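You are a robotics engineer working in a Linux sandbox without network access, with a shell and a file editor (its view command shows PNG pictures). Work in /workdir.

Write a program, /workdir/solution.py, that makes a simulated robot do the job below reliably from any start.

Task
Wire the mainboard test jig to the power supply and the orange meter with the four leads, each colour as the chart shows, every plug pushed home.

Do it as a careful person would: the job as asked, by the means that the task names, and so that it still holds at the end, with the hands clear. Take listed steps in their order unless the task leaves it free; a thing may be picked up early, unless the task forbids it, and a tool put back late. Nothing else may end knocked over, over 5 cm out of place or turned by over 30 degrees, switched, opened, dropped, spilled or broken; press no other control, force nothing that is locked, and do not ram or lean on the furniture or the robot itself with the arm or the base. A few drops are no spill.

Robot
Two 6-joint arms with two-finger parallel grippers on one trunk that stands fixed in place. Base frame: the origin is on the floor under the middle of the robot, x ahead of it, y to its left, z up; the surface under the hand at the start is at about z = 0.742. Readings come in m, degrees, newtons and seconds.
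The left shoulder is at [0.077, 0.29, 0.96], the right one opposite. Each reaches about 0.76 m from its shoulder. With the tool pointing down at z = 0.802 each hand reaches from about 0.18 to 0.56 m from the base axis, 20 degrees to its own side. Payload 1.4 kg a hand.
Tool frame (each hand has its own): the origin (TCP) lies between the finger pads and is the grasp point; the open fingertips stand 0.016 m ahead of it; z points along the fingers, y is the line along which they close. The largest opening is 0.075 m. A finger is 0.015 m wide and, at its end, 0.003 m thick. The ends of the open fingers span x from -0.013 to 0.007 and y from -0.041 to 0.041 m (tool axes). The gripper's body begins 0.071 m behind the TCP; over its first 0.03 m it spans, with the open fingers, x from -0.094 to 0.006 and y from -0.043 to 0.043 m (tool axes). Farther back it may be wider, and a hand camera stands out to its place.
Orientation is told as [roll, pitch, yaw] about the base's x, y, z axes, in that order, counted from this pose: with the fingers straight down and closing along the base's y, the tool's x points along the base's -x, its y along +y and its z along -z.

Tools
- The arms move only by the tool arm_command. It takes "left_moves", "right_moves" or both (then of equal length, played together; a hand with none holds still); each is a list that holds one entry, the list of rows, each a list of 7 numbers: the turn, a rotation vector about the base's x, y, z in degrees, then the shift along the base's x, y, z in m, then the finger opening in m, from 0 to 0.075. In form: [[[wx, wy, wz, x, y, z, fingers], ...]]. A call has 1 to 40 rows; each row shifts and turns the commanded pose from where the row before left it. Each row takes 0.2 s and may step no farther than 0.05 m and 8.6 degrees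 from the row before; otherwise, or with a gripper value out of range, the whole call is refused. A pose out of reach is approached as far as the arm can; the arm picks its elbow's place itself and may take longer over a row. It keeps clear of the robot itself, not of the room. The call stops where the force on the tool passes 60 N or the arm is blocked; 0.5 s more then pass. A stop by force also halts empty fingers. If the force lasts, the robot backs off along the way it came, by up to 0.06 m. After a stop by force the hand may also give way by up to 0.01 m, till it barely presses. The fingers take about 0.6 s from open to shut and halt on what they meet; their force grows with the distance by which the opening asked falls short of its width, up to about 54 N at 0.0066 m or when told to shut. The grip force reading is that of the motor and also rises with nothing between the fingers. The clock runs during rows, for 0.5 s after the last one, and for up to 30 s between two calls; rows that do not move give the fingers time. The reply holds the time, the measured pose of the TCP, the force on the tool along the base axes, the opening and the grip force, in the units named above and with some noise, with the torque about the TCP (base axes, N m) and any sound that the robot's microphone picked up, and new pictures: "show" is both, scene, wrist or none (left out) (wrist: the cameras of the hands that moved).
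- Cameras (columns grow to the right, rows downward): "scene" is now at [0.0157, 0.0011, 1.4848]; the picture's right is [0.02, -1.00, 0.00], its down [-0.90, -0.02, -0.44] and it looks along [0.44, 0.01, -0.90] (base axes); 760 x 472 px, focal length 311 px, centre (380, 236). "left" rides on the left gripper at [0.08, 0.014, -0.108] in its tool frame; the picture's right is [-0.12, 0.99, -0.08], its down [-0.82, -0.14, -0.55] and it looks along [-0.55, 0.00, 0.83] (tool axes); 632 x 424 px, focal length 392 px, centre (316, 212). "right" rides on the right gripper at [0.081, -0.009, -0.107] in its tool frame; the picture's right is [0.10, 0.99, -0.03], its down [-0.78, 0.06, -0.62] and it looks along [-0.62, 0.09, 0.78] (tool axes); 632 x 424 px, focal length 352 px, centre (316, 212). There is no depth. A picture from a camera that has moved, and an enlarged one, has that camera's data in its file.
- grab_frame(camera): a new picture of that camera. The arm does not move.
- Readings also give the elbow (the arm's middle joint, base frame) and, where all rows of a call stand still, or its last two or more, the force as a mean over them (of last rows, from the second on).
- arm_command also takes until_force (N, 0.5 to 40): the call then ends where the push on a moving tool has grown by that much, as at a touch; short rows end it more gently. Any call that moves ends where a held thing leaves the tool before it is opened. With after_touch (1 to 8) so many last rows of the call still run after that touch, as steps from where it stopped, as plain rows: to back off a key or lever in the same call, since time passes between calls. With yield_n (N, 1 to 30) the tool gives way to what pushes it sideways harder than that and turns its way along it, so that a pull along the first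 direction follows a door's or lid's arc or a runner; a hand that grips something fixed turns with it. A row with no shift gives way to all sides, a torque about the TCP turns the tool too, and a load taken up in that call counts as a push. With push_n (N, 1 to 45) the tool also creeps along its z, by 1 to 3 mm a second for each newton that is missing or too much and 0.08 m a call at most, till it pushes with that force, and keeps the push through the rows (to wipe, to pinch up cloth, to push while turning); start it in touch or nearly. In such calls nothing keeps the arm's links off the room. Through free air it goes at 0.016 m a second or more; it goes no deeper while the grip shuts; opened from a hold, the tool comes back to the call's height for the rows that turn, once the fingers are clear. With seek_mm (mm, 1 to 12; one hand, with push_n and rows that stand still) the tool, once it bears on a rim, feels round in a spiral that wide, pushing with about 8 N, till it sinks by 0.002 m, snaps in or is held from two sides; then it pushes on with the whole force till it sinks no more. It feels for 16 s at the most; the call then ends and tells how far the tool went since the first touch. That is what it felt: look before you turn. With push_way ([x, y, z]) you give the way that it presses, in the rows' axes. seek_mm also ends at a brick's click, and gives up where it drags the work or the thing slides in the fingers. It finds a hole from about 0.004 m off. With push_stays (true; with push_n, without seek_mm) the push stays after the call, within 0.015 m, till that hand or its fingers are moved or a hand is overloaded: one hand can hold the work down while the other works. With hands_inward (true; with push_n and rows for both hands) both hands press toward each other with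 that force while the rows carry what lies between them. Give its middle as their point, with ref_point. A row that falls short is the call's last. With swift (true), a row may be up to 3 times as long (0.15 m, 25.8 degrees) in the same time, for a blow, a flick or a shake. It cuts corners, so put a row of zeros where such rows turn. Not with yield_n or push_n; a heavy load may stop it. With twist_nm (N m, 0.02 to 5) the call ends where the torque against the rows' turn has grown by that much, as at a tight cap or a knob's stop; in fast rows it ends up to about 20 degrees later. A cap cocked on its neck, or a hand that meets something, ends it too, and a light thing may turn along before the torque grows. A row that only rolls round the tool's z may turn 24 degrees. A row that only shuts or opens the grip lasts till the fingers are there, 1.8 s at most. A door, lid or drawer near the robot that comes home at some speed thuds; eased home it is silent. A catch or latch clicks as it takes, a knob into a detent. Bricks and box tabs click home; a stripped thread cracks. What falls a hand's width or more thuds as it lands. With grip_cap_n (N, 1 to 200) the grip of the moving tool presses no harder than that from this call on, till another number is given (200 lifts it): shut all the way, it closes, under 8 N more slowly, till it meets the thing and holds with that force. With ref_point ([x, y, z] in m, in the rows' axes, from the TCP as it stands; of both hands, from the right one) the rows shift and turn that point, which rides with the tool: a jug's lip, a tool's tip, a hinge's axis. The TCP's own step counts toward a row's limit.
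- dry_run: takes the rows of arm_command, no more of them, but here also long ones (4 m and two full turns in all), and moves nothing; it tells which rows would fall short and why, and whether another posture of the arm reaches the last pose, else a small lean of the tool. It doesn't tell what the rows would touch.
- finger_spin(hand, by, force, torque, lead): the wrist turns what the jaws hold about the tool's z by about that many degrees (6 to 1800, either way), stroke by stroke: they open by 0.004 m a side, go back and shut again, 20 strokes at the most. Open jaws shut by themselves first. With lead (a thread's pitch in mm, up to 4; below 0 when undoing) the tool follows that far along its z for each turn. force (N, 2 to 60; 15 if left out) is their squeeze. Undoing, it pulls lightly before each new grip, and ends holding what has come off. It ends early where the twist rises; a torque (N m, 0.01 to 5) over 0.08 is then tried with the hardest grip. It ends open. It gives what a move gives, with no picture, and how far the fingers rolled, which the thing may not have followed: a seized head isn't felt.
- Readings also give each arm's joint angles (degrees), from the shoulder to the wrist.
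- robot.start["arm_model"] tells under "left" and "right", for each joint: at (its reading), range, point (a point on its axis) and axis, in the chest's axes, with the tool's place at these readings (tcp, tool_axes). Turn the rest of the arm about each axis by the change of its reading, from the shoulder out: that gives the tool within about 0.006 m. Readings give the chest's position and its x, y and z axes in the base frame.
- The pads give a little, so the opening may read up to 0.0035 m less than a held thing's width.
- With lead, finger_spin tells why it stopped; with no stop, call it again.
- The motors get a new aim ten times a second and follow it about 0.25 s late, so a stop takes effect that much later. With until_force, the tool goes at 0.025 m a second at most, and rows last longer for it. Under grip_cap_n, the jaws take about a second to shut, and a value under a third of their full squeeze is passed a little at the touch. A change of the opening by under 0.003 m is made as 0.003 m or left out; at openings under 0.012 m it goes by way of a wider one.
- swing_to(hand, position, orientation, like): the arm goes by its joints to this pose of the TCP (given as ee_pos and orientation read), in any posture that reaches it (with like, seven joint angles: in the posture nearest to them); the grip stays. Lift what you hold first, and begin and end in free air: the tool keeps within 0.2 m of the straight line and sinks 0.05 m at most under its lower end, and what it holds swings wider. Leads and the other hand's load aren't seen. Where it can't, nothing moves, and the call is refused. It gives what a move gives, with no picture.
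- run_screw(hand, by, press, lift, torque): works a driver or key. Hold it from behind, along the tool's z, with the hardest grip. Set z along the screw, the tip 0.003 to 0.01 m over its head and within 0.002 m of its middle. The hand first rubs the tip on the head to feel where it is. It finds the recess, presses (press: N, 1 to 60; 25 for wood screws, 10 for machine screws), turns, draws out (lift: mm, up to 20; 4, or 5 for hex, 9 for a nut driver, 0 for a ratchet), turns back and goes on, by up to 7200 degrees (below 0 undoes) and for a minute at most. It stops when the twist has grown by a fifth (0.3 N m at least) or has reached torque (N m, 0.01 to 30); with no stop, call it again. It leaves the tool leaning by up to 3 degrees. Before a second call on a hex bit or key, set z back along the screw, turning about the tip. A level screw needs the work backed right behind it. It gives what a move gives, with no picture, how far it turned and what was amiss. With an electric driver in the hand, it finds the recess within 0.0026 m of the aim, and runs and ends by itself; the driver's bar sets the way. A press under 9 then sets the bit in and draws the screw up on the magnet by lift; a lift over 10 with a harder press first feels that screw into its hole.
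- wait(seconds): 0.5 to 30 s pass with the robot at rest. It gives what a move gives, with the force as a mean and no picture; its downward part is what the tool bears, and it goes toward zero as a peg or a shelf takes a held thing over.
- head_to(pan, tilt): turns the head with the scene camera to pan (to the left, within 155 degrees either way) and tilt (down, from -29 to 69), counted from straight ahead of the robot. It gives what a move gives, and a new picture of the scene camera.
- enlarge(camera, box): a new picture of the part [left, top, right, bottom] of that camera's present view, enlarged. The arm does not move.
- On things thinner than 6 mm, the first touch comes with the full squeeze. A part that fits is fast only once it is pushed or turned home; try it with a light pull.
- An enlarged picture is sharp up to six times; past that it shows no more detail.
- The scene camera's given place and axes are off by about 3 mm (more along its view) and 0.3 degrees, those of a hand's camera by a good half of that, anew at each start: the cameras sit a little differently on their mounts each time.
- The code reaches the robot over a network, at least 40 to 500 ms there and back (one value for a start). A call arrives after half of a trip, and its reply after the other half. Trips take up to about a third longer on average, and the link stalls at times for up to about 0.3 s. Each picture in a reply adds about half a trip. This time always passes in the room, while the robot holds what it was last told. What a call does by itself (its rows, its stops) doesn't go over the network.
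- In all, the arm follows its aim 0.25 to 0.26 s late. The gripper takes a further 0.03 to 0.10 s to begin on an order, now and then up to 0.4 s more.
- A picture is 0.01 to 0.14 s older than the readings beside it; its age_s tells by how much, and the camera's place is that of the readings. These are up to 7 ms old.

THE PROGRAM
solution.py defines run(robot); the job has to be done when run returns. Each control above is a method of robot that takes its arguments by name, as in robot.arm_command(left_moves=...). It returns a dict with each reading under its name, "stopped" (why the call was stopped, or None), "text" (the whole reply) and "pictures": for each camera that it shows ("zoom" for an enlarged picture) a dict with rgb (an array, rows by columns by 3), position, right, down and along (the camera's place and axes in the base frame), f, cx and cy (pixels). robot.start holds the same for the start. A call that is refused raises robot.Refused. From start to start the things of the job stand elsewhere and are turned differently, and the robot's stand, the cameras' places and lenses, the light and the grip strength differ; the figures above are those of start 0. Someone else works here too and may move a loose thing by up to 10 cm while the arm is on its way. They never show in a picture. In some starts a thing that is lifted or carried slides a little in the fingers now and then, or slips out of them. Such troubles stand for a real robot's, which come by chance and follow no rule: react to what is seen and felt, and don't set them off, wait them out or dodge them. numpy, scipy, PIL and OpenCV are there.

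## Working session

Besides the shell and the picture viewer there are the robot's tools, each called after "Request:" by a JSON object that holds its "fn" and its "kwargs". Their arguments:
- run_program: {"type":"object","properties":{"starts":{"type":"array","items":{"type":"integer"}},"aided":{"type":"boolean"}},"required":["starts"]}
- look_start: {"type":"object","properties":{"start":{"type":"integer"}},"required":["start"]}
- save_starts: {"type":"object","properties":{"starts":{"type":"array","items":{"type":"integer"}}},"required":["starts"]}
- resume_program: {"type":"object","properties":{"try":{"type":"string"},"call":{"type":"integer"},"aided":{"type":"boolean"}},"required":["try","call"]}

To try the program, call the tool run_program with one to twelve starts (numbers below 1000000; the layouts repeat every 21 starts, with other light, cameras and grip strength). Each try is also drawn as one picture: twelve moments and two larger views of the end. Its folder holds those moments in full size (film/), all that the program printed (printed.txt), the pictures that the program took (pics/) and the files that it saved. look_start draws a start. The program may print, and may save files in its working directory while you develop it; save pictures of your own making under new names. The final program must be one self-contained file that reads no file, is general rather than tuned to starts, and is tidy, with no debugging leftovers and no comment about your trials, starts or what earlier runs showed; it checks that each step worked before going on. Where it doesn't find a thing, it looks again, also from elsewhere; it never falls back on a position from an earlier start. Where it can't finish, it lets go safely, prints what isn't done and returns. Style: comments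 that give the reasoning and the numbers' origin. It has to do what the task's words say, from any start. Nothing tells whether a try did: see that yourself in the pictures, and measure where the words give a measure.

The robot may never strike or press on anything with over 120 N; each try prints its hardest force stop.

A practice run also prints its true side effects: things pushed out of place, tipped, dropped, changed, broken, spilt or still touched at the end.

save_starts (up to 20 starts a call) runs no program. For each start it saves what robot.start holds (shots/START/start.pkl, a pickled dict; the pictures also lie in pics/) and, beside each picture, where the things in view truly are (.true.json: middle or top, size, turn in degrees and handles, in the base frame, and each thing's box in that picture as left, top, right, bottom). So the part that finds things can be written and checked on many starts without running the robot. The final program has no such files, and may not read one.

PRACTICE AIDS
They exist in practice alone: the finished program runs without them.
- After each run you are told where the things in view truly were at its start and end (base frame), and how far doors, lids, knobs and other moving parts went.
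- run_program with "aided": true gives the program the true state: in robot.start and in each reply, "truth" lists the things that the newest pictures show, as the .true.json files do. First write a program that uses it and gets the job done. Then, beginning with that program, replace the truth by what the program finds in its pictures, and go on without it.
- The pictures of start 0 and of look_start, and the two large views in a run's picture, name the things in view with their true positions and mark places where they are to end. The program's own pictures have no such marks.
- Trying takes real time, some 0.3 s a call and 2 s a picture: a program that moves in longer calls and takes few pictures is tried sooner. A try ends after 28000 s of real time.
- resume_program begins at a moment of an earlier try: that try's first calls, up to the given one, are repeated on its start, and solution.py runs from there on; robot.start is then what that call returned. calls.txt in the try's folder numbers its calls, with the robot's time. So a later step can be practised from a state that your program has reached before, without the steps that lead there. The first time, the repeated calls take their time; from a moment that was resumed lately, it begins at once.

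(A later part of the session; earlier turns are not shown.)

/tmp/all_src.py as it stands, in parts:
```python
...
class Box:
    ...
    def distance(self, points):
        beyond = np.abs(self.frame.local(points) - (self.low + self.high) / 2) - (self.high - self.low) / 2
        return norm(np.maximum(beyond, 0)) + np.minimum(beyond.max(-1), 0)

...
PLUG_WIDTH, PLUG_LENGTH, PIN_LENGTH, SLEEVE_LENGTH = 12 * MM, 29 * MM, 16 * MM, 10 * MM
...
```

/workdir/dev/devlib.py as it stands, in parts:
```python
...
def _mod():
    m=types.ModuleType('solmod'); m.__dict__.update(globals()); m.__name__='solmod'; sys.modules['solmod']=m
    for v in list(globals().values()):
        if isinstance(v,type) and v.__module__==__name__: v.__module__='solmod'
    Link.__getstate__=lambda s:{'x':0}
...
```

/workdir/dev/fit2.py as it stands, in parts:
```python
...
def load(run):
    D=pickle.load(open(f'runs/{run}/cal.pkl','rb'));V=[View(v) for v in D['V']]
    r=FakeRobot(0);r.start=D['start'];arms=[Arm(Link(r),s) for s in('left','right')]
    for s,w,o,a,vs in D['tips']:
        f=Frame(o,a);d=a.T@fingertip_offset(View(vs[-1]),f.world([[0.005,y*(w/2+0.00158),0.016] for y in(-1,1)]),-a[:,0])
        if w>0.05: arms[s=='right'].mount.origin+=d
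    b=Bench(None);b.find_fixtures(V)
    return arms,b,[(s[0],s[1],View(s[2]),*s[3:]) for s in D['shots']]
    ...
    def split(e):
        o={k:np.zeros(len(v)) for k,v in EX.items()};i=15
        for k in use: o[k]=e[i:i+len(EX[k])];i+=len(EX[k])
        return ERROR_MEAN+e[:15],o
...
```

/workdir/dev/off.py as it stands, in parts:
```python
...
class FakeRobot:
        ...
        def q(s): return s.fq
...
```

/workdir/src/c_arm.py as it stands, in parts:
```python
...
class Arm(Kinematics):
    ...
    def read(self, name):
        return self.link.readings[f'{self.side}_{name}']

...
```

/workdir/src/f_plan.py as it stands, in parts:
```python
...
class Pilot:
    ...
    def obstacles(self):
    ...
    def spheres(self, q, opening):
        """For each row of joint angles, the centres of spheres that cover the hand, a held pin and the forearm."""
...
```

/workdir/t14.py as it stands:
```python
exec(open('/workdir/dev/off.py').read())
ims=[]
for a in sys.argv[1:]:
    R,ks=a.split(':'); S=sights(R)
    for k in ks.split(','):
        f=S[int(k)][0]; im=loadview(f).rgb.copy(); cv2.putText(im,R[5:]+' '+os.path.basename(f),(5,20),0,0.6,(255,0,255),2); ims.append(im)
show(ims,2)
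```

```bash
cd /workdir && cat tr.sh; cat > seg.sh <<'E'
# usage: seg.sh run from to  -> printed lines between KEPT markers
awk -v a="KEPT $2 " -v b="KEPT $3 " 'index($0,a){f=1} f{print} index($0,b){exit}' runs/$1/printed.txt | grep -v "^ *$\|task\|dangle" | sed 's/    press //; s/  */ /g; s/\[ /[/g; s/\. / /g; s/\.\]/]/g; s/ \]/]/g' | cut -c1-120 | awk '{printf "%s%s", $0, (/^\[/?" | ":"\n")}'
E
grep -n "KEPT\|^supply\|^meter\|^jig" runs/063_start84/printed.txt | cut -c1-130 | sed -n 9,30p; bash seg.sh 063_start84 s4 s6 | tail -n 32
```

```text
# tr.sh RUN fromKEPT toKEPT [cols]
awk "/KEPT $2 /{f=1} /KEPT $3 /{f=0} f" $1/printed.txt | grep -v "^ *$\|task\|dangle" | sed 's/    press //; s/  */ /g; s/\[ /[/g; s/\. / /g; s/\.\]/]/g; s/ \]/]/g' | cut -c1-100 | awk -v n=${4:-3} '{printf "%s%s", $0, (NR%n?" || ":"\n")}'; echo
128:KEPT s4 at call 320 t 0 cpu 61
131:jig TEST yellow [ 0.33 -0.07] None
136:KEPT s5 at call 357 t 0 cpu 67
139:jig TEST yellow [ 0.24 -0.21] ('right', 0.0, array([0.87, 0.  , 0.48]))
166:KEPT s6 at call 414 t 0 cpu 74
169:supply + red [-0.32 -0.17] None
174:KEPT s7 at call 451 t 0 cpu 80
177:supply + red [-0.09 -0.17] ('right', 0.0, array([-0.87,  0.  ,  0.5 ]))
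232:supply +: the plug fell out of the socket.
233:KEPT s8 at call 545 t 0 cpu 94
236:supply + red [-0.25 -0.05] None
241:KEPT s9 at call 582 t 0 cpu 101
244:supply + red [-0.22 -0.11] ('right', 0.2, array([-0.64,  0.  ,  0.77]))
270:KEPT s10 at call 638 t 0 cpu 108
272:supply - black [-0.27 -0.16] ('right', 0.1, array([-0.64,  0.  ,  0.77]))
305:KEPT s11 at call 705 t 0 cpu 115
308:meter COM blue [ 0.3 -0.2] ('right', 0.0, array([0.87, 0.  , 0.48]))
334:KEPT s12 at call 758 t 0 cpu 120
336:meter V yellow [ 0.36 -0.1 ] None
341:KEPT s13 at call 795 t 0 cpu 125
343:meter V yellow [ 0.3  -0.19] ('right', 0.2, array([0.87, 0.  , 0.48]))
372:KEPT s14 at call 853 t 0 cpu 129
KEPT s4 at call 320 t 0 cpu 61
jig TEST yellow [0.33 -0.07] None
 stage right 2.51 0 [0.332 -0.066 0.223 -0.189] 269 -151
 touch -1 [-0.4 -1.2 2.3] [-1.9, 2.0, 13.2]
 grip 0.0109 [-0.4 -1.7 2.8] [-1.3, 2.7, 8.9]
 touch 2 [0.7 0.6 3] [-0.7, -0.3, 8.0]
KEPT s5 at call 357 t 0 cpu 67
jig TEST yellow [0.24 -0.21] ('right', 0.0, array([0.87, 0 , 0.48]))
 touch -1 [-0.9 -0.3 1.3] [2.6, 0.5, 7.6]
 grip 0.0105 [-1.3 0.2 1.4] [-0.1, 0.4, 4.6]
 ring yellow 0.85 [-0.2 1.1 0] [-0.3 1.1 0]
[-4 0 -10] 0 0 [-4.8 -0.4 -9] [-3 -0 -2] | [-2 0 -10] 0 0 [-4.7 -0.6 -8.3] [-3 1 -2] | [-4.7 0 -10] 2.5 0 [-4.4 0 -9.2] [-3 0 -1] | [-4.7 0 -10] 2.5 0 [-4.4 0 -9.2] [-2 -0 -1] | [-4.7 0 -8] 2.5 0 [-4.5 -0.4 -8] [-3 -0 -3] | [-4.7 0.1 -6] 2.5 0 [-4.1 -0.4 -7.1] [-5 -1 -4] | [-4.7 0.2 -4] 2.5 0 [-4.2 -0.9 -5.1] [-4 -0 -3] | [-4.7 0.6 -2] 2.5 0 [-3.7 -0.1 -2.7] [-3 -0 -3] | [-4.7 0.7 0] 2.5 0 [-2.7 -0.6 -1.8] [-2 0 -2] | [-4.7 0.8 2] 2.5 0 [-1.6 -1.5 -1.3] [-0 1 -1] |  rolls -8.0 6.0
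[-1.6 -1.5 -1.3] 5 0 [1.2 -0.5 -2.2] [-1 -0 -0] | [1.2 -1.5 -1.3] 5.9 0 [4.8 -1 -2.5] [-1 0 2] | [4.8 -1.5 -1.3] 5.7 0 [6.8 -1 -2.4] [-3 1 4] | [6.8 -1.5 -1.3] 5.9 0 [8 -1.3 -2.3] [-8 -0 -5] | [8 -1.5 -1.3] 6.7 0 [10.4 -1.4 -2.9] [-8 -0 -1] |  [402] heard snap stopped None
[10.4 -1.5 -1.3] 7.1 0 [12.7 -0.7 -2.9] [-12 -1 -4] | [9.7 -0.7 -1.3] 1.5 0 [10.4 -0.5 -1.8] [2 -1 3] | KEPT s6 at call 414 t 0 cpu 74
```

View /workdir/runs/063_start84/film.png

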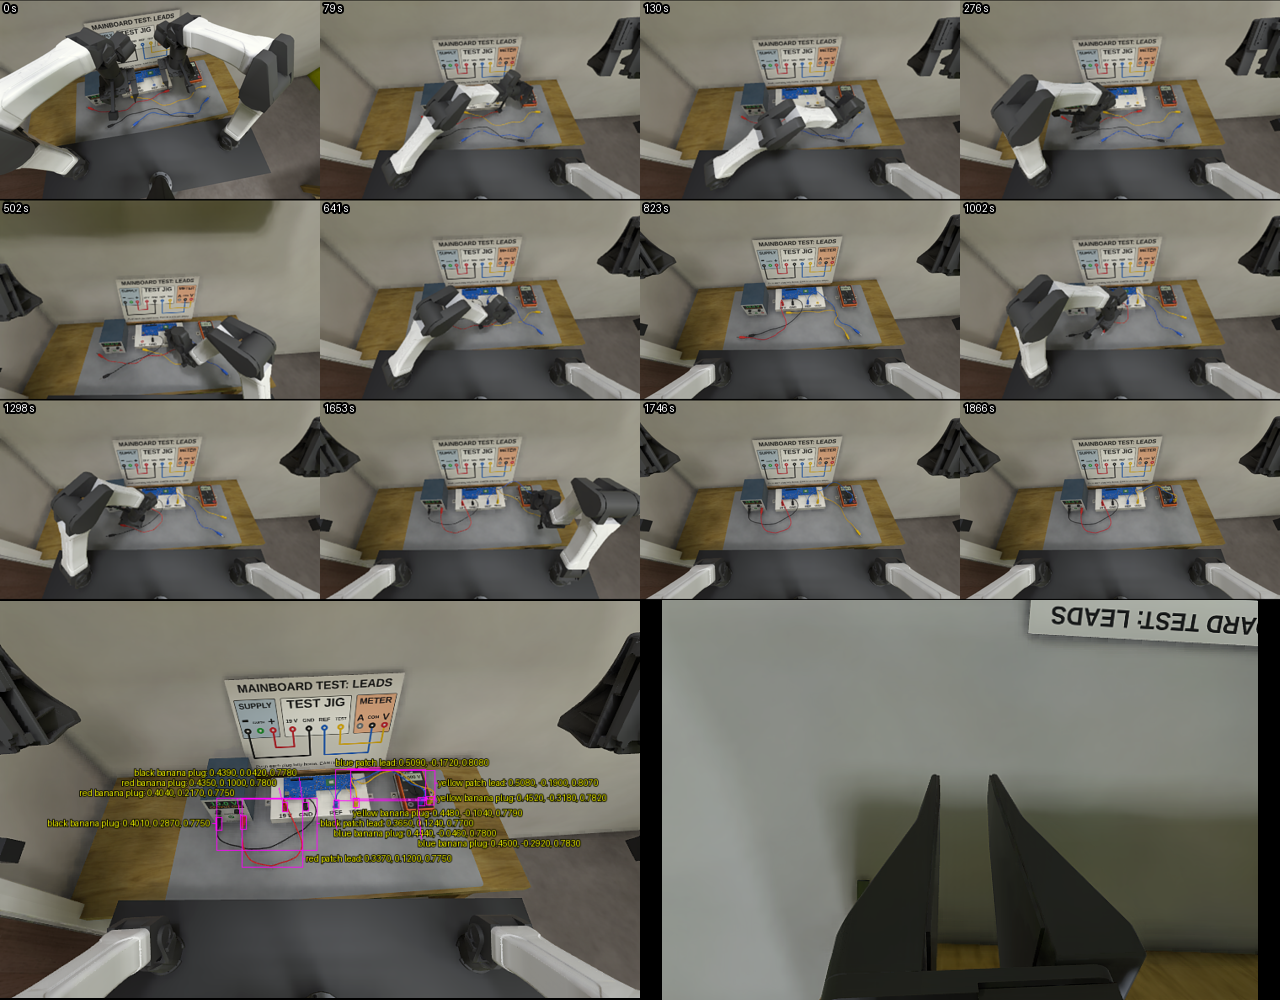

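```bash
cd /workdir && bash tr.sh runs/063_start84 s7 s8 2; bash tr.sh runs/063_start84 s10 s11 2 | tail -n 14; cat > fr.py <<'E'
import pickle,sys,numpy as np
L=pickle.load(open('/workdir/runs/%s/log.pkl'%sys.argv[1],'rb')); side=sys.argv[2]
for i in range(int(sys.argv[3]),int(sys.argv[4])+1):
    n,a,r=L[i]
    if side+'_ee_pos' in r: print(i,n[:3],[k[0] for k in a if 'moves' in k],r[side+'_ee_pos'],r[side+'_wrist_force'],r[side+'_wrist_torque'],r[side+'_grip_width'],np.round(r[side+'_joint angles']).astype(int).tolist(),r.get('heard') or '',(r['stopped'] or '')[30:75])
E
python3 fr.py 063_start84 right 496 514
```

```text
KEPT s7 at call 451 t 0 cpu 80 || supply + red [-0.09 -0.17] ('right', 0.0, array([-0.87, 0 , 0.5]))
 touch -1 [-0.5 -0.9 1.5] [0.0, -0.2, 6.4] ||  grip 0.0105 [0.1 -0.5 1.9] [-1.2, -0.8, 0.4]
 ring red 0.87 [0.1 -1.4 0.6] [0.8 -0.9 0.3] || [-4 0 -10] 0 0 [-4.9 0.3 -9.9] [-1 -1 -2]
[-2 0 -10] 0 0 [-1.3 0.3 -10.4] [-2 -0 -1] || [0 0 -10] 0 0 [-0 -0.3 -10.1] [-2 -1 -3]
[2 0 -10] 0 0 [2.3 -0.7 -10] [-1 1 1] || [4 0 -10] 0 0 [3.3 -0.2 -10.1] [-3 -1 -1]
[6 0 -10] 0 0 [3.6 -0.1 -9.3] [-3 -0 -3] || [8 0 -10] 0 0 [3.9 0.1 -8.9] [-3 -0 -3]
[3.9 0 -10] 2.5 0 [5.1 -0.3 -9.5] [-1 -1 2] || [3.9 0 -10] 2.5 0 [5.1 -0.3 -9.5] [-1 0 2]
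[3.9 0 -8] 2.5 0 [5.1 0.6 -8.3] [-5 -1 -5] || [3.9 -0.2 -6] 2.5 0 [4.6 1.1 -6.5] [-5 -0 -5]
[3.9 -0.7 -4] 2.5 0 [5 0.8 -4.5] [-5 -0 -5] || [3.9 -1.1 -2] 2.5 0 [4.7 0.6 -2.9] [-4 -0 -4]
[3.9 -1.3 0] 2.5 0 [4.7 0.2 -0.5] [-4 -0 -3] || [3.9 -1.4 2] 2.5 0 [5 -0.5 1.3] [-5 -0 -4]
[3.9 -1.2 4] 2.5 0 [5.8 -0.1 3.1] [-3 -1 -3] || [3.9 -1.2 6] 2.5 0 [7.1 0.8 4.5] [-5 0 -8]
[3.9 -1.4 8] 2.5 0 [6.8 0.9 5] [-9 -1 -13] ||  rolls -20.0 20.0
[6.8 0.9 5] 5 4 [9.4 3.8 3.9] [-4 -5 -3] || [9.4 2.8 5.9] 5.8 4.6 [10 4 4.9] [-11 -7 -13]
[10 3.4 6.2] 7.1 5.6 [10.7 4.6 5.7] [-10 -7 -9] || [10.7 4.2 6.6] 8.6 6.9 [12.8 5.3 6.4] [-9 -9 -3]
[12.8 5 7] 9.4 7.5 [23.3 7.4 3.3] [-7 -8 -2] || [23.3 5.5 7.2] 8.5 8.1 [31.6 8.1 3.7] [-6 -9 1]
[29 4.1 5.2] 1.5 0 [30.5 2.7 4.4] [-6 2 -7] ||  gap 0.06654367126328281 -0.9875311633610555 [3 30 74 75 8 -66] [-0.0072 0.067 0.1256]
 brace True ||  rolls -20.0 20.0
 [506] heard None stopped stopped in row 4 (right hand): the force on the tool passed its limit at 8 || Easing off: stopped in row 4 (right hand): the force on the tool passed its limit at 87 N (the readi
[30.7 2.9 4.5] 1.5 0 [34.9 3.1 6.5] [-2 1 -1] || [34.9 3.1 6.5] 0 0 [36.3 7.1 8.6] [-2 -1 -3]
 rolls -20.0 20.0 || [35.9 7.3 8.8] 5 2 [42.1 13.4 8.8] [-8 -6 -6]
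 [512] heard None stopped stopped in row 3 (right hand): the force on the tool passed its limit at 6 || Easing off: stopped in row 3 (right hand): the force on the tool passed its limit at 60 N (the readi
[40.3 12.4 9.9] 1.5 0 [41.5 7.3 13.5] [-4 -2 -2] || [41.5 7.3 13.5] -0 3 [40.6 1.5 18.5] [-5 2 -4]
[33.5 7.3 13.5] -0 3 [38.9 -0.2 16.3] [2 1 4] || [25.5 7.3 13.5] -0 3 [32.7 -1.1 14.4] [2 2 2]
[17.5 7.3 13.5] -0 3 [24.6 0 14.6] [2 2 3] || [24.6 0 14.6] 6 6 [39 19.8 10.8] [-10 -10 -10]
[39 19.8 10.8] 1.5 1.5 [41.4 10.4 12.6] [-6 -8 -6] ||  gap 0.0711530045568319 -0.9949847386085819 [0 30 72 76 -0 -85] [-0.0102 0.0848 0.1256]
 brace True ||  rolls -20.0 20.0
 [527] heard None stopped stopped in row 4 (right hand): the force on the tool passed its limit at 6 || Easing off: stopped in row 4 (right hand): the force on the tool passed its limit at 60 N (the readi
[41.6 10.5 12.6] 1.5 0 [41.8 6.1 16.9] [-5 -1 -2] || [41.8 6.1 16.9] 0 0 [45.8 3 17.6] [-1 -2 -4]
supply +: the plug fell out of the socket. || 
[2 0 -10] 0 0 [3.4 1.8 -10] [-3 1 -4] || [4 0 -10] 0 0 [4.8 0.6 -9.6] [-3 2 -4]
[6 0 -10] 0 0 [5.6 0.5 -9.2] [-3 3 -4] || [8 0 -10] 0 0 [5.9 0.7 -8.7] [-5 2 -4]
[10 0 -10] 0 0 [6.2 0.8 -7.2] [-4 3 -4] || [6.2 0 -10] 2.5 0 [7 0.8 -8] [-3 1 0]
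[6.2 0 -10] 2.5 0 [7 0.8 -8] [-3 1 0] || [6.2 0 -8] 2.5 0 [6.7 1.3 -7.1] [-5 2 -4]
[6.2 -0.3 -6] 2.5 0 [7 0.8 -5.2] [-6 3 -4] || [6.2 -0.7 -4] 2.5 0 [7.7 0.9 -3.8] [-4 2 -3]
[6.2 -1 -2] 2.5 0 [9 0.7 -2.9] [-2 1 -3] || [6.2 -1.2 0] 2.5 0 [10.8 0.9 -2.1] [-6 3 -7]
 rolls -20.0 20.0 || [10.8 0.9 -2.1] 5 4 [16.7 2.8 -2.4] [-1 -4 2]
[16.7 1.6 -1.3] 5 4 [20.8 1.3 -0.9] [-2 -6 1] || [20.8 1.7 -1.2] 5 4.8 [23.7 1.6 0.3] [-7 -6 -6]
[23.7 2.4 -0.4] 5 5.5 [24.8 0.6 1.6] [-1 -8 4] || [24.8 2.6 -0.1] 5.6 7 [26.2 1.1 2.6] [-4 -9 0]
[26.4 -1.4 2.4] 1.5 0 [25.8 -2.9 2.8] [-10 3 -9] ||  gap 0.03820146923267043 -0.703305352240037 [16 36 82 43 41 -74] [-0.0287 0.1201 0.1256]
 brace True ||  rolls -20.0 20.0
[26.1 -3 3] 5 2 [28.9 -1.7 2.8] [-9 -5 -5] ||  [690] heard snap stopped None
[28.9 -2.5 3.5] 5.2 2 [31.3 -2.6 3.8] [-7 -6 -3] || [30.5 -3.3 4.7] 1.5 0 [29.8 -3.9 4.4] [-9 2 -8]

496 arm ['r'] [0.3556, 0.2002, 0.7733] [-9.3, 0.6, 9.4] [-0.04, -0.32, -0.07] 0.0105 [53, 59, 0, 106, -52, 82, 76]  
497 arm ['r'] [0.366, 0.1984, 0.7722] [-6.6, 1.7, 8.3] [-0.04, -0.27, 0.03] 0.0105 [52, 60, 0, 106, -53, 84, 76]  
498 arm ['r'] [0.3743, 0.1987, 0.7716] [-5.9, 4.8, 7.0] [-0.07, -0.23, 0.11] 0.0105 [52, 60, 0, 104, -52, 83, 76]  
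499 arm ['r'] [0.3734, 0.2003, 0.7764] [-5.8, -6.8, 1.5] [0.06, -0.21, -0.3] 0.0105 [51, 60, 0, 103, -51, 80, 76]  
500 arm ['l'] [0.3733, 0.2003, 0.7764] [-4.7, -5.0, 1.2] [-0.01, -0.15, -0.21] 0.0105 [51, 60, 0, 103, -51, 80, 76]  
501 arm ['l'] [0.3733, 0.2003, 0.7764] [-4.9, -5.2, 0.9] [0.05, -0.17, -0.22] 0.0105 [51, 60, 0, 103, -51, 80, 76]  
502 arm ['l'] [0.3733, 0.2003, 0.7764] [-6.0, -5.0, 1.2] [0.05, -0.16, -0.21] 0.0105 [51, 60, 0, 103, -51, 80, 76]  
503 arm ['l'] [0.3733, 0.2003, 0.7764] [-5.7, -5.0, 1.7] [0.0, -0.21, -0.21] 0.0105 [51, 60, 0, 103, -51, 80, 76]  
504 arm ['l'] [0.3734, 0.2003, 0.7764] [-4.1, -5.6, 1.0] [0.07, -0.12, -0.13] 0.0105 [51, 60, 0, 103, -51, 80, 76]  
505 arm ['l'] [0.3736, 0.2003, 0.7763] [-0.7, -0.8, -0.7] [0.02, -0.06, -0.09] 0.0105 [51, 60, 0, 103, -51, 81, 76]  
506 arm ['r'] [0.3762, 0.1995, 0.7748] [-1.6, 0.0, 0.8] [-0.25, -0.13, 0.05] 0.0109 [51, 69, 0, 103, -72, 79, 74]   the force on the tool passed its limit at 87
507 arm ['r'] [0.3777, 0.2027, 0.7758] [-1.5, -1.2, -0.3] [-0.09, -0.07, -0.02] 0.0109 [51, 60, 0, 102, -50, 81, 76]  
508 arm ['r'] [0.3781, 0.2008, 0.773] [-0.6, -0.7, -1.1] [0.02, -0.08, 0.03] 0.0187 [51, 60, 0, 102, -49, 81, 76]  
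509 arm ['r'] [0.3762, 0.2027, 0.7722] [-1.8, -2.3, 2.7] [0.01, -0.07, -0.05] 0.0187 [51, 61, 0, 102, -48, 81, 76]  
510 arm ['r'] [0.3758, 0.2027, 0.7719] [-1.0, -0.8, 0.8] [0.07, -0.05, 0.0] 0.0112 [51, 61, 0, 102, -48, 81, 76]  
511 arm ['r'] [0.3819, 0.2012, 0.766] [-7.6, -2.8, 8.4] [-0.53, -0.21, -0.31] 0.0105 [51, 62, 0, 100, -48, 82, 76]  
512 arm ['r'] [0.3792, 0.2075, 0.7744] [-2.0, 1.7, 0.6] [-0.31, -0.09, -0.03] 0.0105 [50, 65, 0, 100, -58, 77, 77]   the force on the tool passed its limit at 60
513 arm ['r'] [0.3812, 0.2062, 0.7683] [-3.9, -1.4, 2.5] [-0.13, -0.16, -0.11] 0.0105 [51, 63, 0, 100, -51, 79, 75]  
514 arm ['l'] [0.3812, 0.2062, 0.7683] [-4.5, -2.2, 2.2] [-0.16, -0.16, -0.11] 0.0105 [51, 63, 0, 100, -51, 80, 75]  
```

```bash
cd /workdir && cat > rows.py <<'E'
import pickle,sys,numpy as np
np.set_printoptions(precision=1,suppress=True,linewidth=200)
L=pickle.load(open('/workdir/runs/%s/log.pkl'%sys.argv[1],'rb'))
for i in map(int,sys.argv[2:]):
    n,a,r=L[i]; rows=np.array([v for k,v in a.items() if 'moves' in k][0][0]); print(i,'t',L[i-1][2].get('time'),r['time']); print((rows*[1,1,1,1e3,1e3,1e3,1e3]).T)
E
python3 rows.py 063_start84 498 506 507; python3 - <<'E'
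import pickle
L=pickle.load(open('/workdir/runs/063_start84/log.pkl','rb'))
print(L[506][2]['text'][:1500])
E
python3 fr.py 063_start84 left 503 507
```

```text
498 t 1132.1 1135.8
[[ 5.8  6.4  6.4 -6.4 -6.4 -6.3 -6.3 -6.2 -6.1  6.1  6.2  6.3  0. ]
 [ 1.3  0.5  0.4 -0.4 -0.5 -0.5 -0.5 -0.4 -0.4  0.4  0.4  0.5  0. ]
 [ 0.  -0.7 -0.7  0.7  0.7  0.7  0.7  0.7  0.6 -0.6 -0.7 -0.7  0. ]
 [ 7.2  1.4  1.6 -1.6 -1.4 -1.1 -0.8 -0.5 -0.3  0.3  0.5  0.8  0. ]
 [ 0.6  1.7  2.3 -2.3 -1.7 -1.  -0.3  0.5  1.3 -1.3 -0.5  0.3  0. ]
 [-9.5 -4.8 -4.5  4.5  4.8  5.1  5.2  5.1  4.9 -4.9 -5.1 -5.2  0. ]
 [ 0.   0.   0.   0.   0.   0.   0.   0.   0.   0.   0.   0.   0. ]]
506 t 1155.2 1157.0
[[ 4.9  6.5  6.5 -6.5 -6.5 -6.5 -6.5 -6.5 -6.5  6.5  6.5  6.5  0. ]
 [ 0.4  0.4  0.4 -0.4 -0.4 -0.4 -0.3 -0.3 -0.3  0.3  0.3  0.3  0. ]
 [-3.  -0.2 -0.2  0.2  0.2  0.2  0.2  0.2  0.1 -0.1 -0.2 -0.2  0. ]
 [11.5  0.3  0.4 -0.4 -0.3 -0.3 -0.2 -0.2 -0.1  0.1  0.2  0.2  0. ]
 [-7.4 -0.1  0.2 -0.2  0.1  0.4  0.7  1.   1.2 -1.2 -1.  -0.7  0. ]
 [-8.2 -2.9 -2.9  2.9  2.9  2.9  2.7  2.5  2.3 -2.3 -2.5 -2.7  0. ]
 [ 0.   0.   0.   0.   0.   0.   0.   0.   0.   0.   0.   0.   0. ]]
507 t 1157.0 1158.7
[[-5.3 -5.4  0. ]
 [ 4.3  4.1  0. ]
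 [-1.  -1.   0. ]
 [ 3.  -0.1  0. ]
 [ 2.5 -1.5  0. ]
 [-1.   0.4  0. ]
 [ 0.   0.   0. ]]
time: 1157.0
left_ee_pos: [0.4471, 0.2557, 0.8811]
left_orientation: [-5.5, 7.5, 68.6]
left_wrist_force: [-1.3, 2.2, 10.5]
left_wrist_torque: [0.09, -0.1, 0.0]
left_grip_width: 0.0
left_grip_force: 41.5
left_joint angles: [-3.2, 30.3, 0.0, 90.6, 57.2, 80.9, 65.9]
left_elbow: [0.2132, 0.309, 1.188]
right_ee_pos: [0.3762, 0.1995, 0.7748]
right_orientation: [80.6, -13.5, -26.2]
right_wrist_force: [-1.6, 0.0, 0.8]
right_wrist_torque: [-0.25, -0.13, 0.05]
right_grip_width: 0.0109
right_grip_force: 54.4
right_joint angles: [50.6, 68.6, 0.0, 102.7, -72.0, 79.1, 74.5]
right_elbow: [0.2292, -0.0949, 1.0558]
right joints allow a turn about the tool's z of: [40.0, -190.0]
chest position: [-0.0001, -0.0001, 0.9601]
chest axes: [[1.0, 0.0, 0.0002], [0.0, 1.0, 0.0], [-0.0002, 0.0, 1.0]]
head pan, tilt: [-0.1, 58.0]
stops so far: 1, the hardest at 87 N
stopped in row 4 (right hand): the force on the tool passed its limit at 87 N (the readings are from after the stop); the commanded pose is now the measured one
503 arm ['l'] [0.4453, 0.2551, 0.8908] [-2.2, 0.0, 0.9] [0.0, 0.05, 0.02] 0.0 [-3, 30, 0, 88, 61, 82, 66]  
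504 arm ['l'] [0.4449, 0.2556, 0.8823] [0.8, 0.3, 4.9] [0.09, -0.11, 0.01] 0.0 [-3, 30, 0, 90, 58, 82, 66]  
505 arm ['l'] [0.4387, 0.2555, 0.8739] [1.1, 1.0, 34.7] [0.31, -0.49, 0.07] 0.0 [-3, 31, 0, 91, 58, 82, 66]  
506 arm ['r'] [0.4471, 0.2557, 0.8811] [-1.3, 2.2, 10.5] [0.09, -0.1, 0.0] 0.0 [-3, 30, 0, 91, 57, 81, 66]   the force on the tool passed its limit at 87
507 arm ['r'] [0.4471, 0.2557, 0.8811] [-1.1, 1.4, 9.8] [0.06, -0.1, -0.02] 0.0 [-3, 30, 0, 91, 57, 81, 66]  
```

```bash
cd /workdir && cat dev/off.py | head -40; cat > near.py <<'E'
exec(open('/workdir/dev/off.py').read())
import re
names=['jig','board','tabs','meter','dial','cradle','supply','knob','knob']
for a in sys.argv[1:]:
    R,side,call=a.split(':'); call=int(call); R='/workdir/runs/'+R
    ks=[(m[1],int(m[2])) for m in re.finditer(r'KEPT (s\d+) at call (\d+)',open(R+'/printed.txt').read())]
    k=[n for n,c in ks if c<call][-1]
    _mod(); job=pickle.load(open(R+'/%s.pkl'%k,'rb')); L=pickle.load(open(R+'/log.pkl','rb'))
    job.link.readings=L[call][2]; p=job.pilots[side=='right']; b=job.bench
    C,r=p.spheres(p.arm.q[None],PLUG_WIDTH); C=C[0]
    N=names+list(b.wired)+['lying']*len([x for x in b.plugs if x.score and x.colour!=p.colour])+['bench','wall','side','shelf','chart','plate','mast','shoulder']
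    out=sorted([((bx.distance(C)-r).min(),n,int((bx.distance(C)-r).argmin())-len(r)) for n,bx in zip(N,p.obstacles())])[:5]
    print(a,k,[(round(d*1e3),n,i) for d,n,i in out])
E
python3 near.py 063_start84:right:506 063_start84:right:512 063_start84:right:527 063_start88:right:953 063_start89:left:661 063_start89:left:662 063_start87:right:971 063_start92:left:612
```

```text
import sys,json,glob,os,pickle,time
import numpy as np, cv2
np.set_printoptions(precision=4,suppress=True,linewidth=220)
_src=''.join(open(f).read() for f in sorted(glob.glob('/workdir/src/*.py')))
open('/tmp/all_src.py','w').write(_src)
exec(compile(_src,'/tmp/all_src.py','exec'))
def loadpic(f):
    p=json.load(open(f[:-4]+'.json')); p['rgb']=cv2.imread(f)[...,::-1].copy(); return p
def loadview(f): return View(loadpic(f))
def show(ims,cols=2,out='/workdir/view/a.png',s=1):
    ims=[i if i.ndim==3 else np.dstack([i]*3) for i in ims]
    ims=[np.clip(i,0,255).astype(np.uint8) for i in ims]
    if s!=1: ims=[cv2.resize(i,None,fx=s,fy=s,interpolation=cv2.INTER_AREA if s<1 else cv2.INTER_CUBIC) for i in ims]
    h=max(i.shape[0] for i in ims);w=max(i.shape[1] for i in ims)
    ims=[np.pad(i,((0,h-i.shape[0]),(0,w-i.shape[1]),(0,0))) for i in ims]
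    while len(ims)%cols: ims.append(ims[0]*0)
    cv2.imwrite(out,np.vstack([np.hstack(ims[i:i+cols]) for i in range(0,len(ims),cols)])[...,::-1])
def survey_data(n,run='020'):
    d=f'/workdir/runs/{run}_start{n}'
    Z=[loadview(f) for f in sorted(glob.glob(d+'/pics/*zoom.png'))]
    whole=loadview(sorted(glob.glob(d+'/pics/*scene.png'))[-1])
    log=pickle.load(open(d+'/log.pkl','rb'))
    return whole,Z,log[4][2]['truth']
def shot_truth(n):
    j=json.load(open(glob.glob(f'/workdir/shots/{n%21}/**/*scene*.true.json',recursive=True)[0])); return j if isinstance(j,list) else j.get('things',j)
def bench_of(n):
    whole,Z,truth=survey_data(n)
    b=Bench(None); b.height=np.median([t['foot_top_z'][0] for t in truth if 'plug' in t['name']])
    V=[whole]+Z; b.find_fixtures(V); b.wiring=b.read_chart(V); b.survey(V)
    return b,V,truth
def overlay(b):
    P=b.ground(); im=np.full(P.shape+(3,),200.0)
    for c,m in b.maps.items(): im+=m[...,None]*(np.array(LEAD_COLOURS[c])*140-im)
    im=np.uint8(im)
    for p in b.plugs:
        a=P.pixel(p.middle).astype(int);e=P.pixel(p.middle+0.04*heading(p.azimuth)).astype(int)
        cv2.line(im,tuple(a),tuple(e),(0,160,0),2);cv2.putText(im,'%.2f'%p.score,tuple(a+[0,-15]),0,0.8,(150,0,150),2)
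    return im
class FakeRobot:
    class Refused(Exception): passTraceback (most recent call last):
  File "/workdir/near.py", line 8, in <module>
    _mod(); job=pickle.load(open(R+'/%s.pkl'%k,'rb')); L=pickle.load(open(R+'/log.pkl','rb'))
    ^^^^
NameError: name '_mod' is not defined
```

```bash
cd /workdir && tail -n +40 dev/off.py
```

```text
    class Refused(Exception): pass
    def __init__(s,n): s.start=pickle.load(open(f'/workdir/shots/{n%21}/start.pkl','rb'))
def fake_arm(n,side):
    class A(Arm):
        fq=Arm.PARK
        @property
        def q(s): return s.fq
        def move(s,path,rest=0): s.path=path; s.fq=path[-1]
    return A(Link(FakeRobot(n)),side)
def scat(x,y,c=None,w=270,h=170,yr=None,line=False):
    im=np.full((h,w,3),255,np.uint8);x=np.asarray(x);y=np.asarray(y);y0,y1=(y.min(),y.max()) if yr is None else (np.median(y)-yr,np.median(y)+yr)
    P=np.c_[10+(w-20)*(x-x.min())/(np.ptp(x)+1e-9),h-14-(h-28)*(y-y0)/(y1-y0+1e-9)].astype(int)
    for i,p in enumerate(P): cv2.circle(im,tuple(p),3,(220,0,0) if c is None or c[i] else (0,0,220),-1)
    if line: cv2.polylines(im,[P.astype(np.int32)],False,(0,0,0))
    cv2.putText(im,'x %.2f..%.2f y %.2f..%.2f'%(x.min(),x.max(),y0,y1),(3,11),0,0.38,(0,0,0));im[-1]=0;im[:,-1]=0;return im
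def bench_any(n):
    if n!=10: return bench_of(n or 21)[0]
    V=[loadview(f) for f in sorted(glob.glob(f'/workdir/runs/021_start10/pics/*.png'))[3:12]]
    b=Bench(None);b.height=0.741;b.find_fixtures(V);b.wiring=b.read_chart(V);b.survey(V);return b
def benches():
    if not os.path.exists('/tmp/benches.pkl'):
        B=[bench_any(n) for n in range(11)]
        for b in B: b.views=None
        pickle.dump(B,open('/tmp/benches.pkl','wb'))
    return pickle.load(open('/tmp/benches.pkl','rb'))
import types
def load_job(path):
    m=types.ModuleType('solmod'); m.__dict__.update(globals()); sys.modules['solmod']=m
    return pickle.load(open(path,'rb'))
def sights(R):
    fs=sorted(glob.glob(R+"/pics/*.png"),key=lambda f:int(os.path.basename(f).split("_")[0]))
    return [(a,b) for a,b in zip(fs,fs[1:]) if ('left' in a or 'right' in a) and 'zoom' in b][4:]
def surveys(R):
    G=[];cur=None
    for f in sorted(glob.glob(R+'/pics/*.png'),key=lambda f:int(os.path.basename(f).split('_')[0])):
        if 'scene' in f: cur=[f]; G.append(cur)
        elif 'zoom' in f and cur is not None: cur.append(f)
        else: cur=None
    return [g for g in G if len(g)>2]
```

```bash
cd /workdir && sed -i "s#_mod(); job=pickle.load(open(R+'/%s.pkl'%k,'rb'))#job=load_job(R+'/%s.pkl'%k)#" near.py && python3 near.py 063_start84:right:506 063_start84:right:512 063_start84:right:527 063_start88:right:953 063_start89:left:661 063_start89:left:662 063_start87:right:971 063_start92:left:612; grep -n "KEPT\|^supply\|^meter\|^jig" runs/063_start89/printed.txt | cut -c1-130 | sed -n '12,$p'
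```

```text
063_start84:right:506 s7 [(-11, 'jig', -45), (-9, 'bench', -21), (-9, 'supply', -123), (-7, 'jig 19 V', -59), (21, 'jig GND', -44)]
063_start84:right:512 s7 [(-13, 'supply', -118), (-12, 'jig', -45), (-3, 'jig 19 V', -45), (-2, 'bench', -21), (16, 'knob', -102)]
063_start84:right:527 s7 [(-15, 'supply', -119), (-14, 'jig', -37), (-3, 'bench', -21), (-3, 'jig 19 V', -44), (11, 'knob', -102)]
063_start88:right:953 s12 [(5, 'meter V', -123), (10, 'bench', -9), (12, 'meter', -124), (19, 'dial', -126), (42, 'plate', -3)]
063_start89:left:661 s6 [(6, 'knob', -106), (9, 'supply', -71), (19, 'bench', -124), (23, 'knob', -90), (40, 'jig', -127)]
063_start89:left:662 s6 [(7, 'supply', -58), (8, 'knob', -113), (16, 'knob', -90), (19, 'bench', -124), (40, 'jig', -125)]
063_start87:right:971 s13 [(2, 'meter COM', -110), (14, 'bench', -9), (15, 'dial', -125), (17, 'meter', -124), (49, 'cradle', -125)]
063_start92:left:612 s9 [(-17, 'jig', -1), (-2, 'jig GND', -1), (1, 'bench', -1), (10, 'knob', -101), (10, 'jig 19 V', -1)]
157:supply + red [-0.31 -0.13] ('left', 0.0, array([-0.64,  0.  ,  0.77]))
320:supply +: the pin did not find the hole.
322:KEPT s6 at call 607 t 0 cpu 73
325:supply + red [-0.25 -0.1 ] ('left', 0.0, array([-0.64,  0.  ,  0.77]))
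362:KEPT s7 at call 673 t 0 cpu 80
364:supply - black [-0.27 -0.17] None
369:KEPT s8 at call 711 t 0 cpu 86
371:supply - black [-0.3  -0.13] ('left', 0.0, array([-0.64,  0.  ,  0.77]))
398:KEPT s9 at call 768 t 0 cpu 91
401:meter COM blue [ 0.25 -0.13] ('right', 0.0, array([0.87, 0.  , 0.48]))
428:KEPT s10 at call 824 t 0 cpu 95
430:meter V yellow [ 0.22 -0.21] ('right', 0.0, array([0.87, 0.  , 0.48]))
454:KEPT s11 at call 877 t 0 cpu 99
```

```bash
cd /workdir && bash tr.sh runs/063_start89 s5 s6 3 | cut -c1-200 | head -34; echo; bash tr.sh runs/063_start89 s6 s7 3
```

```text
KEPT s5 at call 376 t 0 cpu 65 || supply + red [-0.31 -0.13] ('left', 0.0, array([-0.64, 0 , 0.77])) ||  touch -4 [-0.2 1.1 -1.5] [-11.4, -8.2, 20.6]
 grip 0.0102 [2.8 0.2 -0.8] [-3.1, -0.9, 6.5] ||  ring red 0.86 [0.3 -1.1 -1] [0 -1.1 -0.9] || [-4 0 -10] 0 0 [-3.9 -0.2 -10.4] [-1 -0 -1]
[-2 0 -10] 0 0 [-1.4 -0.5 -10.9] [-2 -0 -1] || [0 0 -10] 0 0 [0.3 -0.2 -11.2] [-2 1 -1] || [2 0 -10] 0 0 [2.3 0.3 -11.2] [-2 -1 -1]
[4 0 -10] 0 0 [2.8 0.2 -10.5] [-2 0 -1] || [6 0 -10] 0 0 [2.8 -0.1 -9.5] [-5 0 -2] || [2.8 0 -10] 2.5 0 [3 1.2 -10.6] [1 0 2]
[2.8 0 -10] 2.5 0 [3 1.2 -10.6] [1 -1 2] || [2.8 0 -8] 2.5 0 [2.8 0.8 -9.1] [-5 -2 -4] || [2.8 -0.3 -6] 2.5 0 [3.2 0.7 -6.7] [-5 -0 -5]
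[2.8 -0.6 -4] 2.5 0 [3.3 0.3 -4.7] [-4 -0 -3] || [2.8 -0.8 -2] 2.5 0 [3.3 0.2 -2.8] [-4 0 -3] || [2.8 -0.9 0] 2.5 0 [4.4 -1.7 -1.1] [-10 -2 -10]
[2.8 -0.2 2] 2.5 0 [4.5 -1.7 -0.7] [-13 -1 -15] || [2.8 -0 4] 2.5 0 [4.6 -1.9 -0.2] [-20 -1 -21] || [2.8 0.2 6] 2.5 0 [4.5 -2 1] [-22 -1 -21]
[2.8 0.9 8] 2.5 0 [4.6 -1.6 3.1] [-22 -2 -20] || [2.8 1.7 10] 2.5 0 [4.9 -1.4 4.8] [-23 -3 -21] ||  rolls -20.0 20.0
[4.9 -1.4 4.8] 5 4 [4.6 -2.5 3.8] [-11 -1 -9] || [4.6 -1.3 4] 6.2 5 [4.8 -2.5 4.2] [-15 -1 -14] || [4.8 -1.3 4.4] 7.7 6.2 [4.9 -2.5 4.4] [-15 -1 -12]
[4.8 -1.7 4.5] 1.5 0 [4.7 -2 4.1] [-9 -1 -8] || [-24 -2 4.1] 0 0 [-23.9 -3.5 6.8] [2 0 2] || [-4 0 1.1] 0 0 [-3.5 -0.4 1] [-2 -0 -2]
[-2 0 1.1] 0 0 [-1.9 -0.5 0.6] [-2 1 0] || [0 0 1.1] 0 0 [0.5 -0.9 0.9] [-3 1 -1] || [2 0 1.1] 0 0 [2.7 0.1 0.1] [-1 -0 -1]
[4 0 1.1] 0 0 [3.3 -0.9 1.9] [-2 -0 -2] || [6 0 1.1] 0 0 [4.4 -0.9 2.8] [-4 -1 -0] || [8 0 1.1] 0 0 [5.8 -1.7 3.5] [-5 -0 -4]
[10 0 1.1] 0 0 [6.3 -1.6 3.6] [-11 -3 -10] || [6.3 0 1.1] 2.5 0 [6.3 -1.5 2.1] [2 1 4] || [6.3 0 1.1] 2.5 0 [6.3 -1.5 2.1] [1 0 3]
[6.3 0 3.1] 2.5 0 [6.5 -1.8 3] [-6 -1 -5] || [6.3 0.4 5.1] 2.5 0 [6.9 -1.9 3.3] [-11 -2 -11] || [6.3 0.6 7.1] 2.5 0 [7 -2 3.8] [-14 -1 -16]
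[6.3 0.8 9.1] 2.5 0 [7.1 -1.9 4.2] [-21 -1 -22] || [6.3 1 11.1] 2.5 0 [7.6 -1.9 5.4] [-21 -1 -22] || [6.3 1.6 13.1] 2.5 0 [8.3 -1.7 7.9] [-24 -2 -22]
[6.3 2.4 15.1] 2.5 0 [8.7 -1.8 8.9] [-25 -2 -26] ||  rolls -20.0 20.0 || [8.7 -1.8 8.9] 5 4 [8.5 -2 8.2] [-11 -1 -8]
[8.5 -1.6 8.3] 6.2 5 [8.3 -2.4 8.4] [-9 1 -9] || [8.3 -1.7 8.5] 7.8 6.2 [8.8 -2.3 8.2] [-11 -1 -7] || [8.7 -1.6 8.4] 1.5 0 [8.7 -1.6 7.5] [-6 -1 -1]
[-24 -1.6 7.5] 0 0 [-25.8 -3.2 9.2] [2 0 4] || [-4 0 4.5] 0 0 [-4.3 0.4 5.2] [-1 -0 0] || [-2 0 4.5] 0 0 [-1.7 0.9 3.9] [-3 1 -1]
[0 0 4.5] 0 0 [0 0.5 5.1] [-2 1 -1] || [2 0 4.5] 0 0 [2.2 0.8 5.4] [-2 1 -2] || [4 0 4.5] 0 0 [3.3 0.6 5.5] [-2 -0 -2]
[6 0 4.5] 0 0 [4.3 0.5 5.7] [-2 -1 -1] || [8 0 4.5] 0 0 [4.5 0.5 7.6] [-1 0 0] || [4.5 0 4.5] 2.5 0 [4.7 -0.2 5.5] [2 -0 2]
[4.5 0 4.5] 2.5 0 [4.7 -0.2 5.5] [0 -0 3] || [4.5 0 6.5] 2.5 0 [4.7 0.1 6.6] [-2 -2 -1] || [4.5 -0 8.5] 2.5 0 [5.9 -0.1 7.7] [-3 -1 -2]
[4.5 -0 10.5] 2.5 0 [6.7 -0.8 8.9] [-9 -1 -9] || [4.5 0.2 12.5] 2.5 0 [7.4 -1.9 9.1] [-16 -2 -17] ||  rolls -20.0 20.0
[7.4 -1.9 9.1] 5 4 [7.9 -2.2 8.4] [-9 -0 -7] || [7.9 -1.8 8.5] 6 4.8 [8.7 -2.5 8.6] [-16 -3 -13] || [8.7 -1.8 8.7] 7.1 5.7 [8.9 -2.3 8.7] [-12 -1 -10]
[8.8 -1.7 8.8] 1.5 0 [8.8 -1.6 8.2] [-9 -1 -6] || [-24 -1.6 8.2] 0 0 [-25.9 -1.1 12.8] [2 -1 4] || [-4 2.2 -10] 0 0 [-4.4 1.1 -10.1] [-2 -0 -2]
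[-2 2.2 -10] 0 0 [-2.6 1.3 -9.4] [-2 1 -0] || [0 2.2 -10] 0 0 [0.4 2.4 -10.9] [-2 -0 -2] || [2 2.2 -10] 0 0 [1.5 2.6 -10.5] [-5 -1 -3]
[4 2.2 -10] 0 0 [1.5 2.4 -10] [-6 -0 -4] || [1.5 2.2 -10] 2.5 0 [1.8 2.5 -11] [-1 0 -0] || [1.5 2.2 -10] 2.5 0 [1.8 2.5 -11] [-1 -0 -0]
[1.5 2.2 -8] 2.5 0 [1.9 2.7 -9.3] [-6 -1 -6] || [1.5 2 -6] 2.5 0 [1.8 2.7 -7.7] [-7 -1 -8] || [1.5 1.8 -4] 2.5 0 [1.9 2.8 -6.2] [-7 -1 -6]
[1.5 1.6 -2] 2.5 0 [1.9 3 -4.4] [-7 -1 -8] || [1.5 1.2 0] 2.5 0 [2.1 2.6 -2.7] [-9 2 -8] || [1.5 1.1 2] 2.5 0 [2.1 2.1 0.5] [-9 1 -7]
[1.5 1.1 4] 2.5 0 [2 2.3 2] [-8 -1 -7] || [1.5 1.1 6] 2.5 0 [2.2 2.8 2.9] [-7 -2 -6] || [1.5 1 8] 2.5 0 [2.1 2.6 4.8] [-7 -1 -5]
[1.5 0.8 10] 2.5 0 [2 2.7 7.2] [-7 -2 -5] || [1.5 0.5 12] 2.5 0 [2.1 2.2 8.1] [-8 1 -6] || [1.5 0.5 14] 2.5 0 [2.1 2.1 11.5] [-10 -1 -7]
[-24 2.1 11.5] 0 0 [-26.4 2 10.2] [1 -0 2] || [-4 -2.2 -10] 0 0 [-5.3 -3 -8.5] [-1 1 -1] || [-2 -2.2 -10] 0 0 [-3.6 -3.3 -7.9] [-2 -1 -2]
[0 -2.2 -10] 0 0 [-0.3 -3.9 -8] [-2 1 -2] || [2 -2.2 -10] 0 0 [1.3 -4 -7.5] [-2 1 -2] || [4 -2.2 -10] 0 0 [1.7 -4.1 -6.9] [-6 -0 -3]
[6 -2.2 -10] 0 0 [1.7 -4.4 -5.3] [-7 -1 -5] || [1.7 -2.2 -10] 2.5 0 [1.9 -4.1 -8.3] [0 -0 2] || [1.7 -2.2 -10] 2.5 0 [1.9 -4.1 -8.3] [0 1 2]
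[1.7 -2.2 -8] 2.5 0 [1.7 -4 -7] [-7 -1 -6] || [1.7 -1.6 -6] 2.5 0 [1.9 -4 -5.6] [-7 -1 -6] || [1.7 -1 -4] 2.5 0 [2 -3.4 -3.5] [-8 -3 -5]

KEPT s6 at call 607 t 0 cpu 73 || supply + red [-0.25 -0.1] ('left', 0.0, array([-0.64, 0 , 0.77])) ||  touch -4 [-1.1 1.8 -1.1] [-8.0, -3.2, 13.3]
 grip 0.0102 [1.5 1 -0.7] [-1.8, -2.5, 4.3] ||  ring red 0.89 [-0.1 0.3 -0.8] [-0.3 0.2 -0.7] || [-4 0 -10] 0 0 [-4.3 0.6 -10.6] [-2 -0 -1]
[-2 0 -10] 0 0 [-1.8 -0.2 -10.4] [-3 -1 -2] || [0 0 -10] 0 0 [-0.5 -0.4 -9.5] [-2 1 -2] || [2 0 -10] 0 0 [1.4 -0.7 -9.2] [-2 0 -1]
[4 0 -10] 0 0 [3.4 -0 -9.3] [-2 0 -1] || [6 0 -10] 0 0 [4.5 -0.4 -7.7] [-5 -1 -3] || [8 0 -10] 0 0 [4.6 -0.5 -6.2] [-5 0 -3]
[4.6 0 -10] 2.5 0 [4.9 0.5 -7.9] [1 -1 3] || [4.6 0 -10] 2.5 0 [4.9 0.5 -7.9] [1 0 2] || [4.6 0 -8] 2.5 0 [5 -0.1 -7.6] [-2 0 0]
[4.6 0 -6] 2.5 0 [4.9 0.1 -5.6] [-6 -1 -6] || [4.6 -0 -4] 2.5 0 [4.7 0 -3.5] [-6 -0 -4] || [4.6 -0 -2] 2.5 0 [4.9 0.1 -1.7] [-6 -1 -6]
[4.6 -0.1 0] 2.5 0 [4.9 -0.3 0.5] [0 -0 -1] || [4.6 0.1 2] 2.5 0 [5.1 0.7 1.2] [-1 0 -2] || [4.6 -0.1 4] 2.5 0 [6.6 0.8 2.6] [-1 -0 -1]
[4.6 -0.3 6] 2.5 0 [7.7 -0.4 2.8] [-4 -1 -3] ||  rolls -20.0 20.0 || [7.7 -0.4 2.8] 5 4 [8.6 -0.7 2.9] [-7 -1 -5]
[8.6 -0.5 3] 5.8 4.7 [10.3 -0.7 2.9] [-9 -1 -5] || [10.3 -0.5 2.9] 6.3 5 [10.8 0.2 3.4] [-8 -2 -8] || [10.8 -0.5 3.3] 7.5 6 [11.4 -0.7 3.4] [-14 -2 -12]
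[11.4 -0.6 3.4] 9 7.2 [11.7 -0.8 3.4] [-13 -1 -15] || [11.7 -0.6 3.4] 11 8.8 [12.4 -0.8 3.1] [-13 -3 -15] || [12.4 -0.5 3.2] 13 10.4 [13.3 -1.5 2.9] [-15 -1 -17]
[13.3 -0.5 3.2] 15.1 12.1 [14.2 -2 3.6] [-26 -2 -29] || [14.2 -0.7 3.9] 17.6 14 [15 -2.1 4] [-30 -1 -33] || [15 -0.7 4.2] 20.6 16.5 [15.6 -2 4.1] [-30 -2 -35]
[15.6 -0.8 4.3] 24.7 19.8 [16.9 -3.4 4.2] [-35 -1 -36] ||  [661] heard None stopped stopped in row 3 (left hand): the force on the tool passed its limit at 63 || Easing off: stopped in row 3 (left hand): the force on the tool passed its limit at 63 N (the readin
 [662] heard None stopped stopped in row 3 (left hand): the force on the tool passed its limit at 65 || Leaving the plug as it is: stopped in row 3 (left hand): the force on the tool passed its limit at 6 || 
```

```bash
cd /workdir && python3 t14.py runs/063_start89:4,5,6 runs/063_start88:-1
```

```text
(no output)
```

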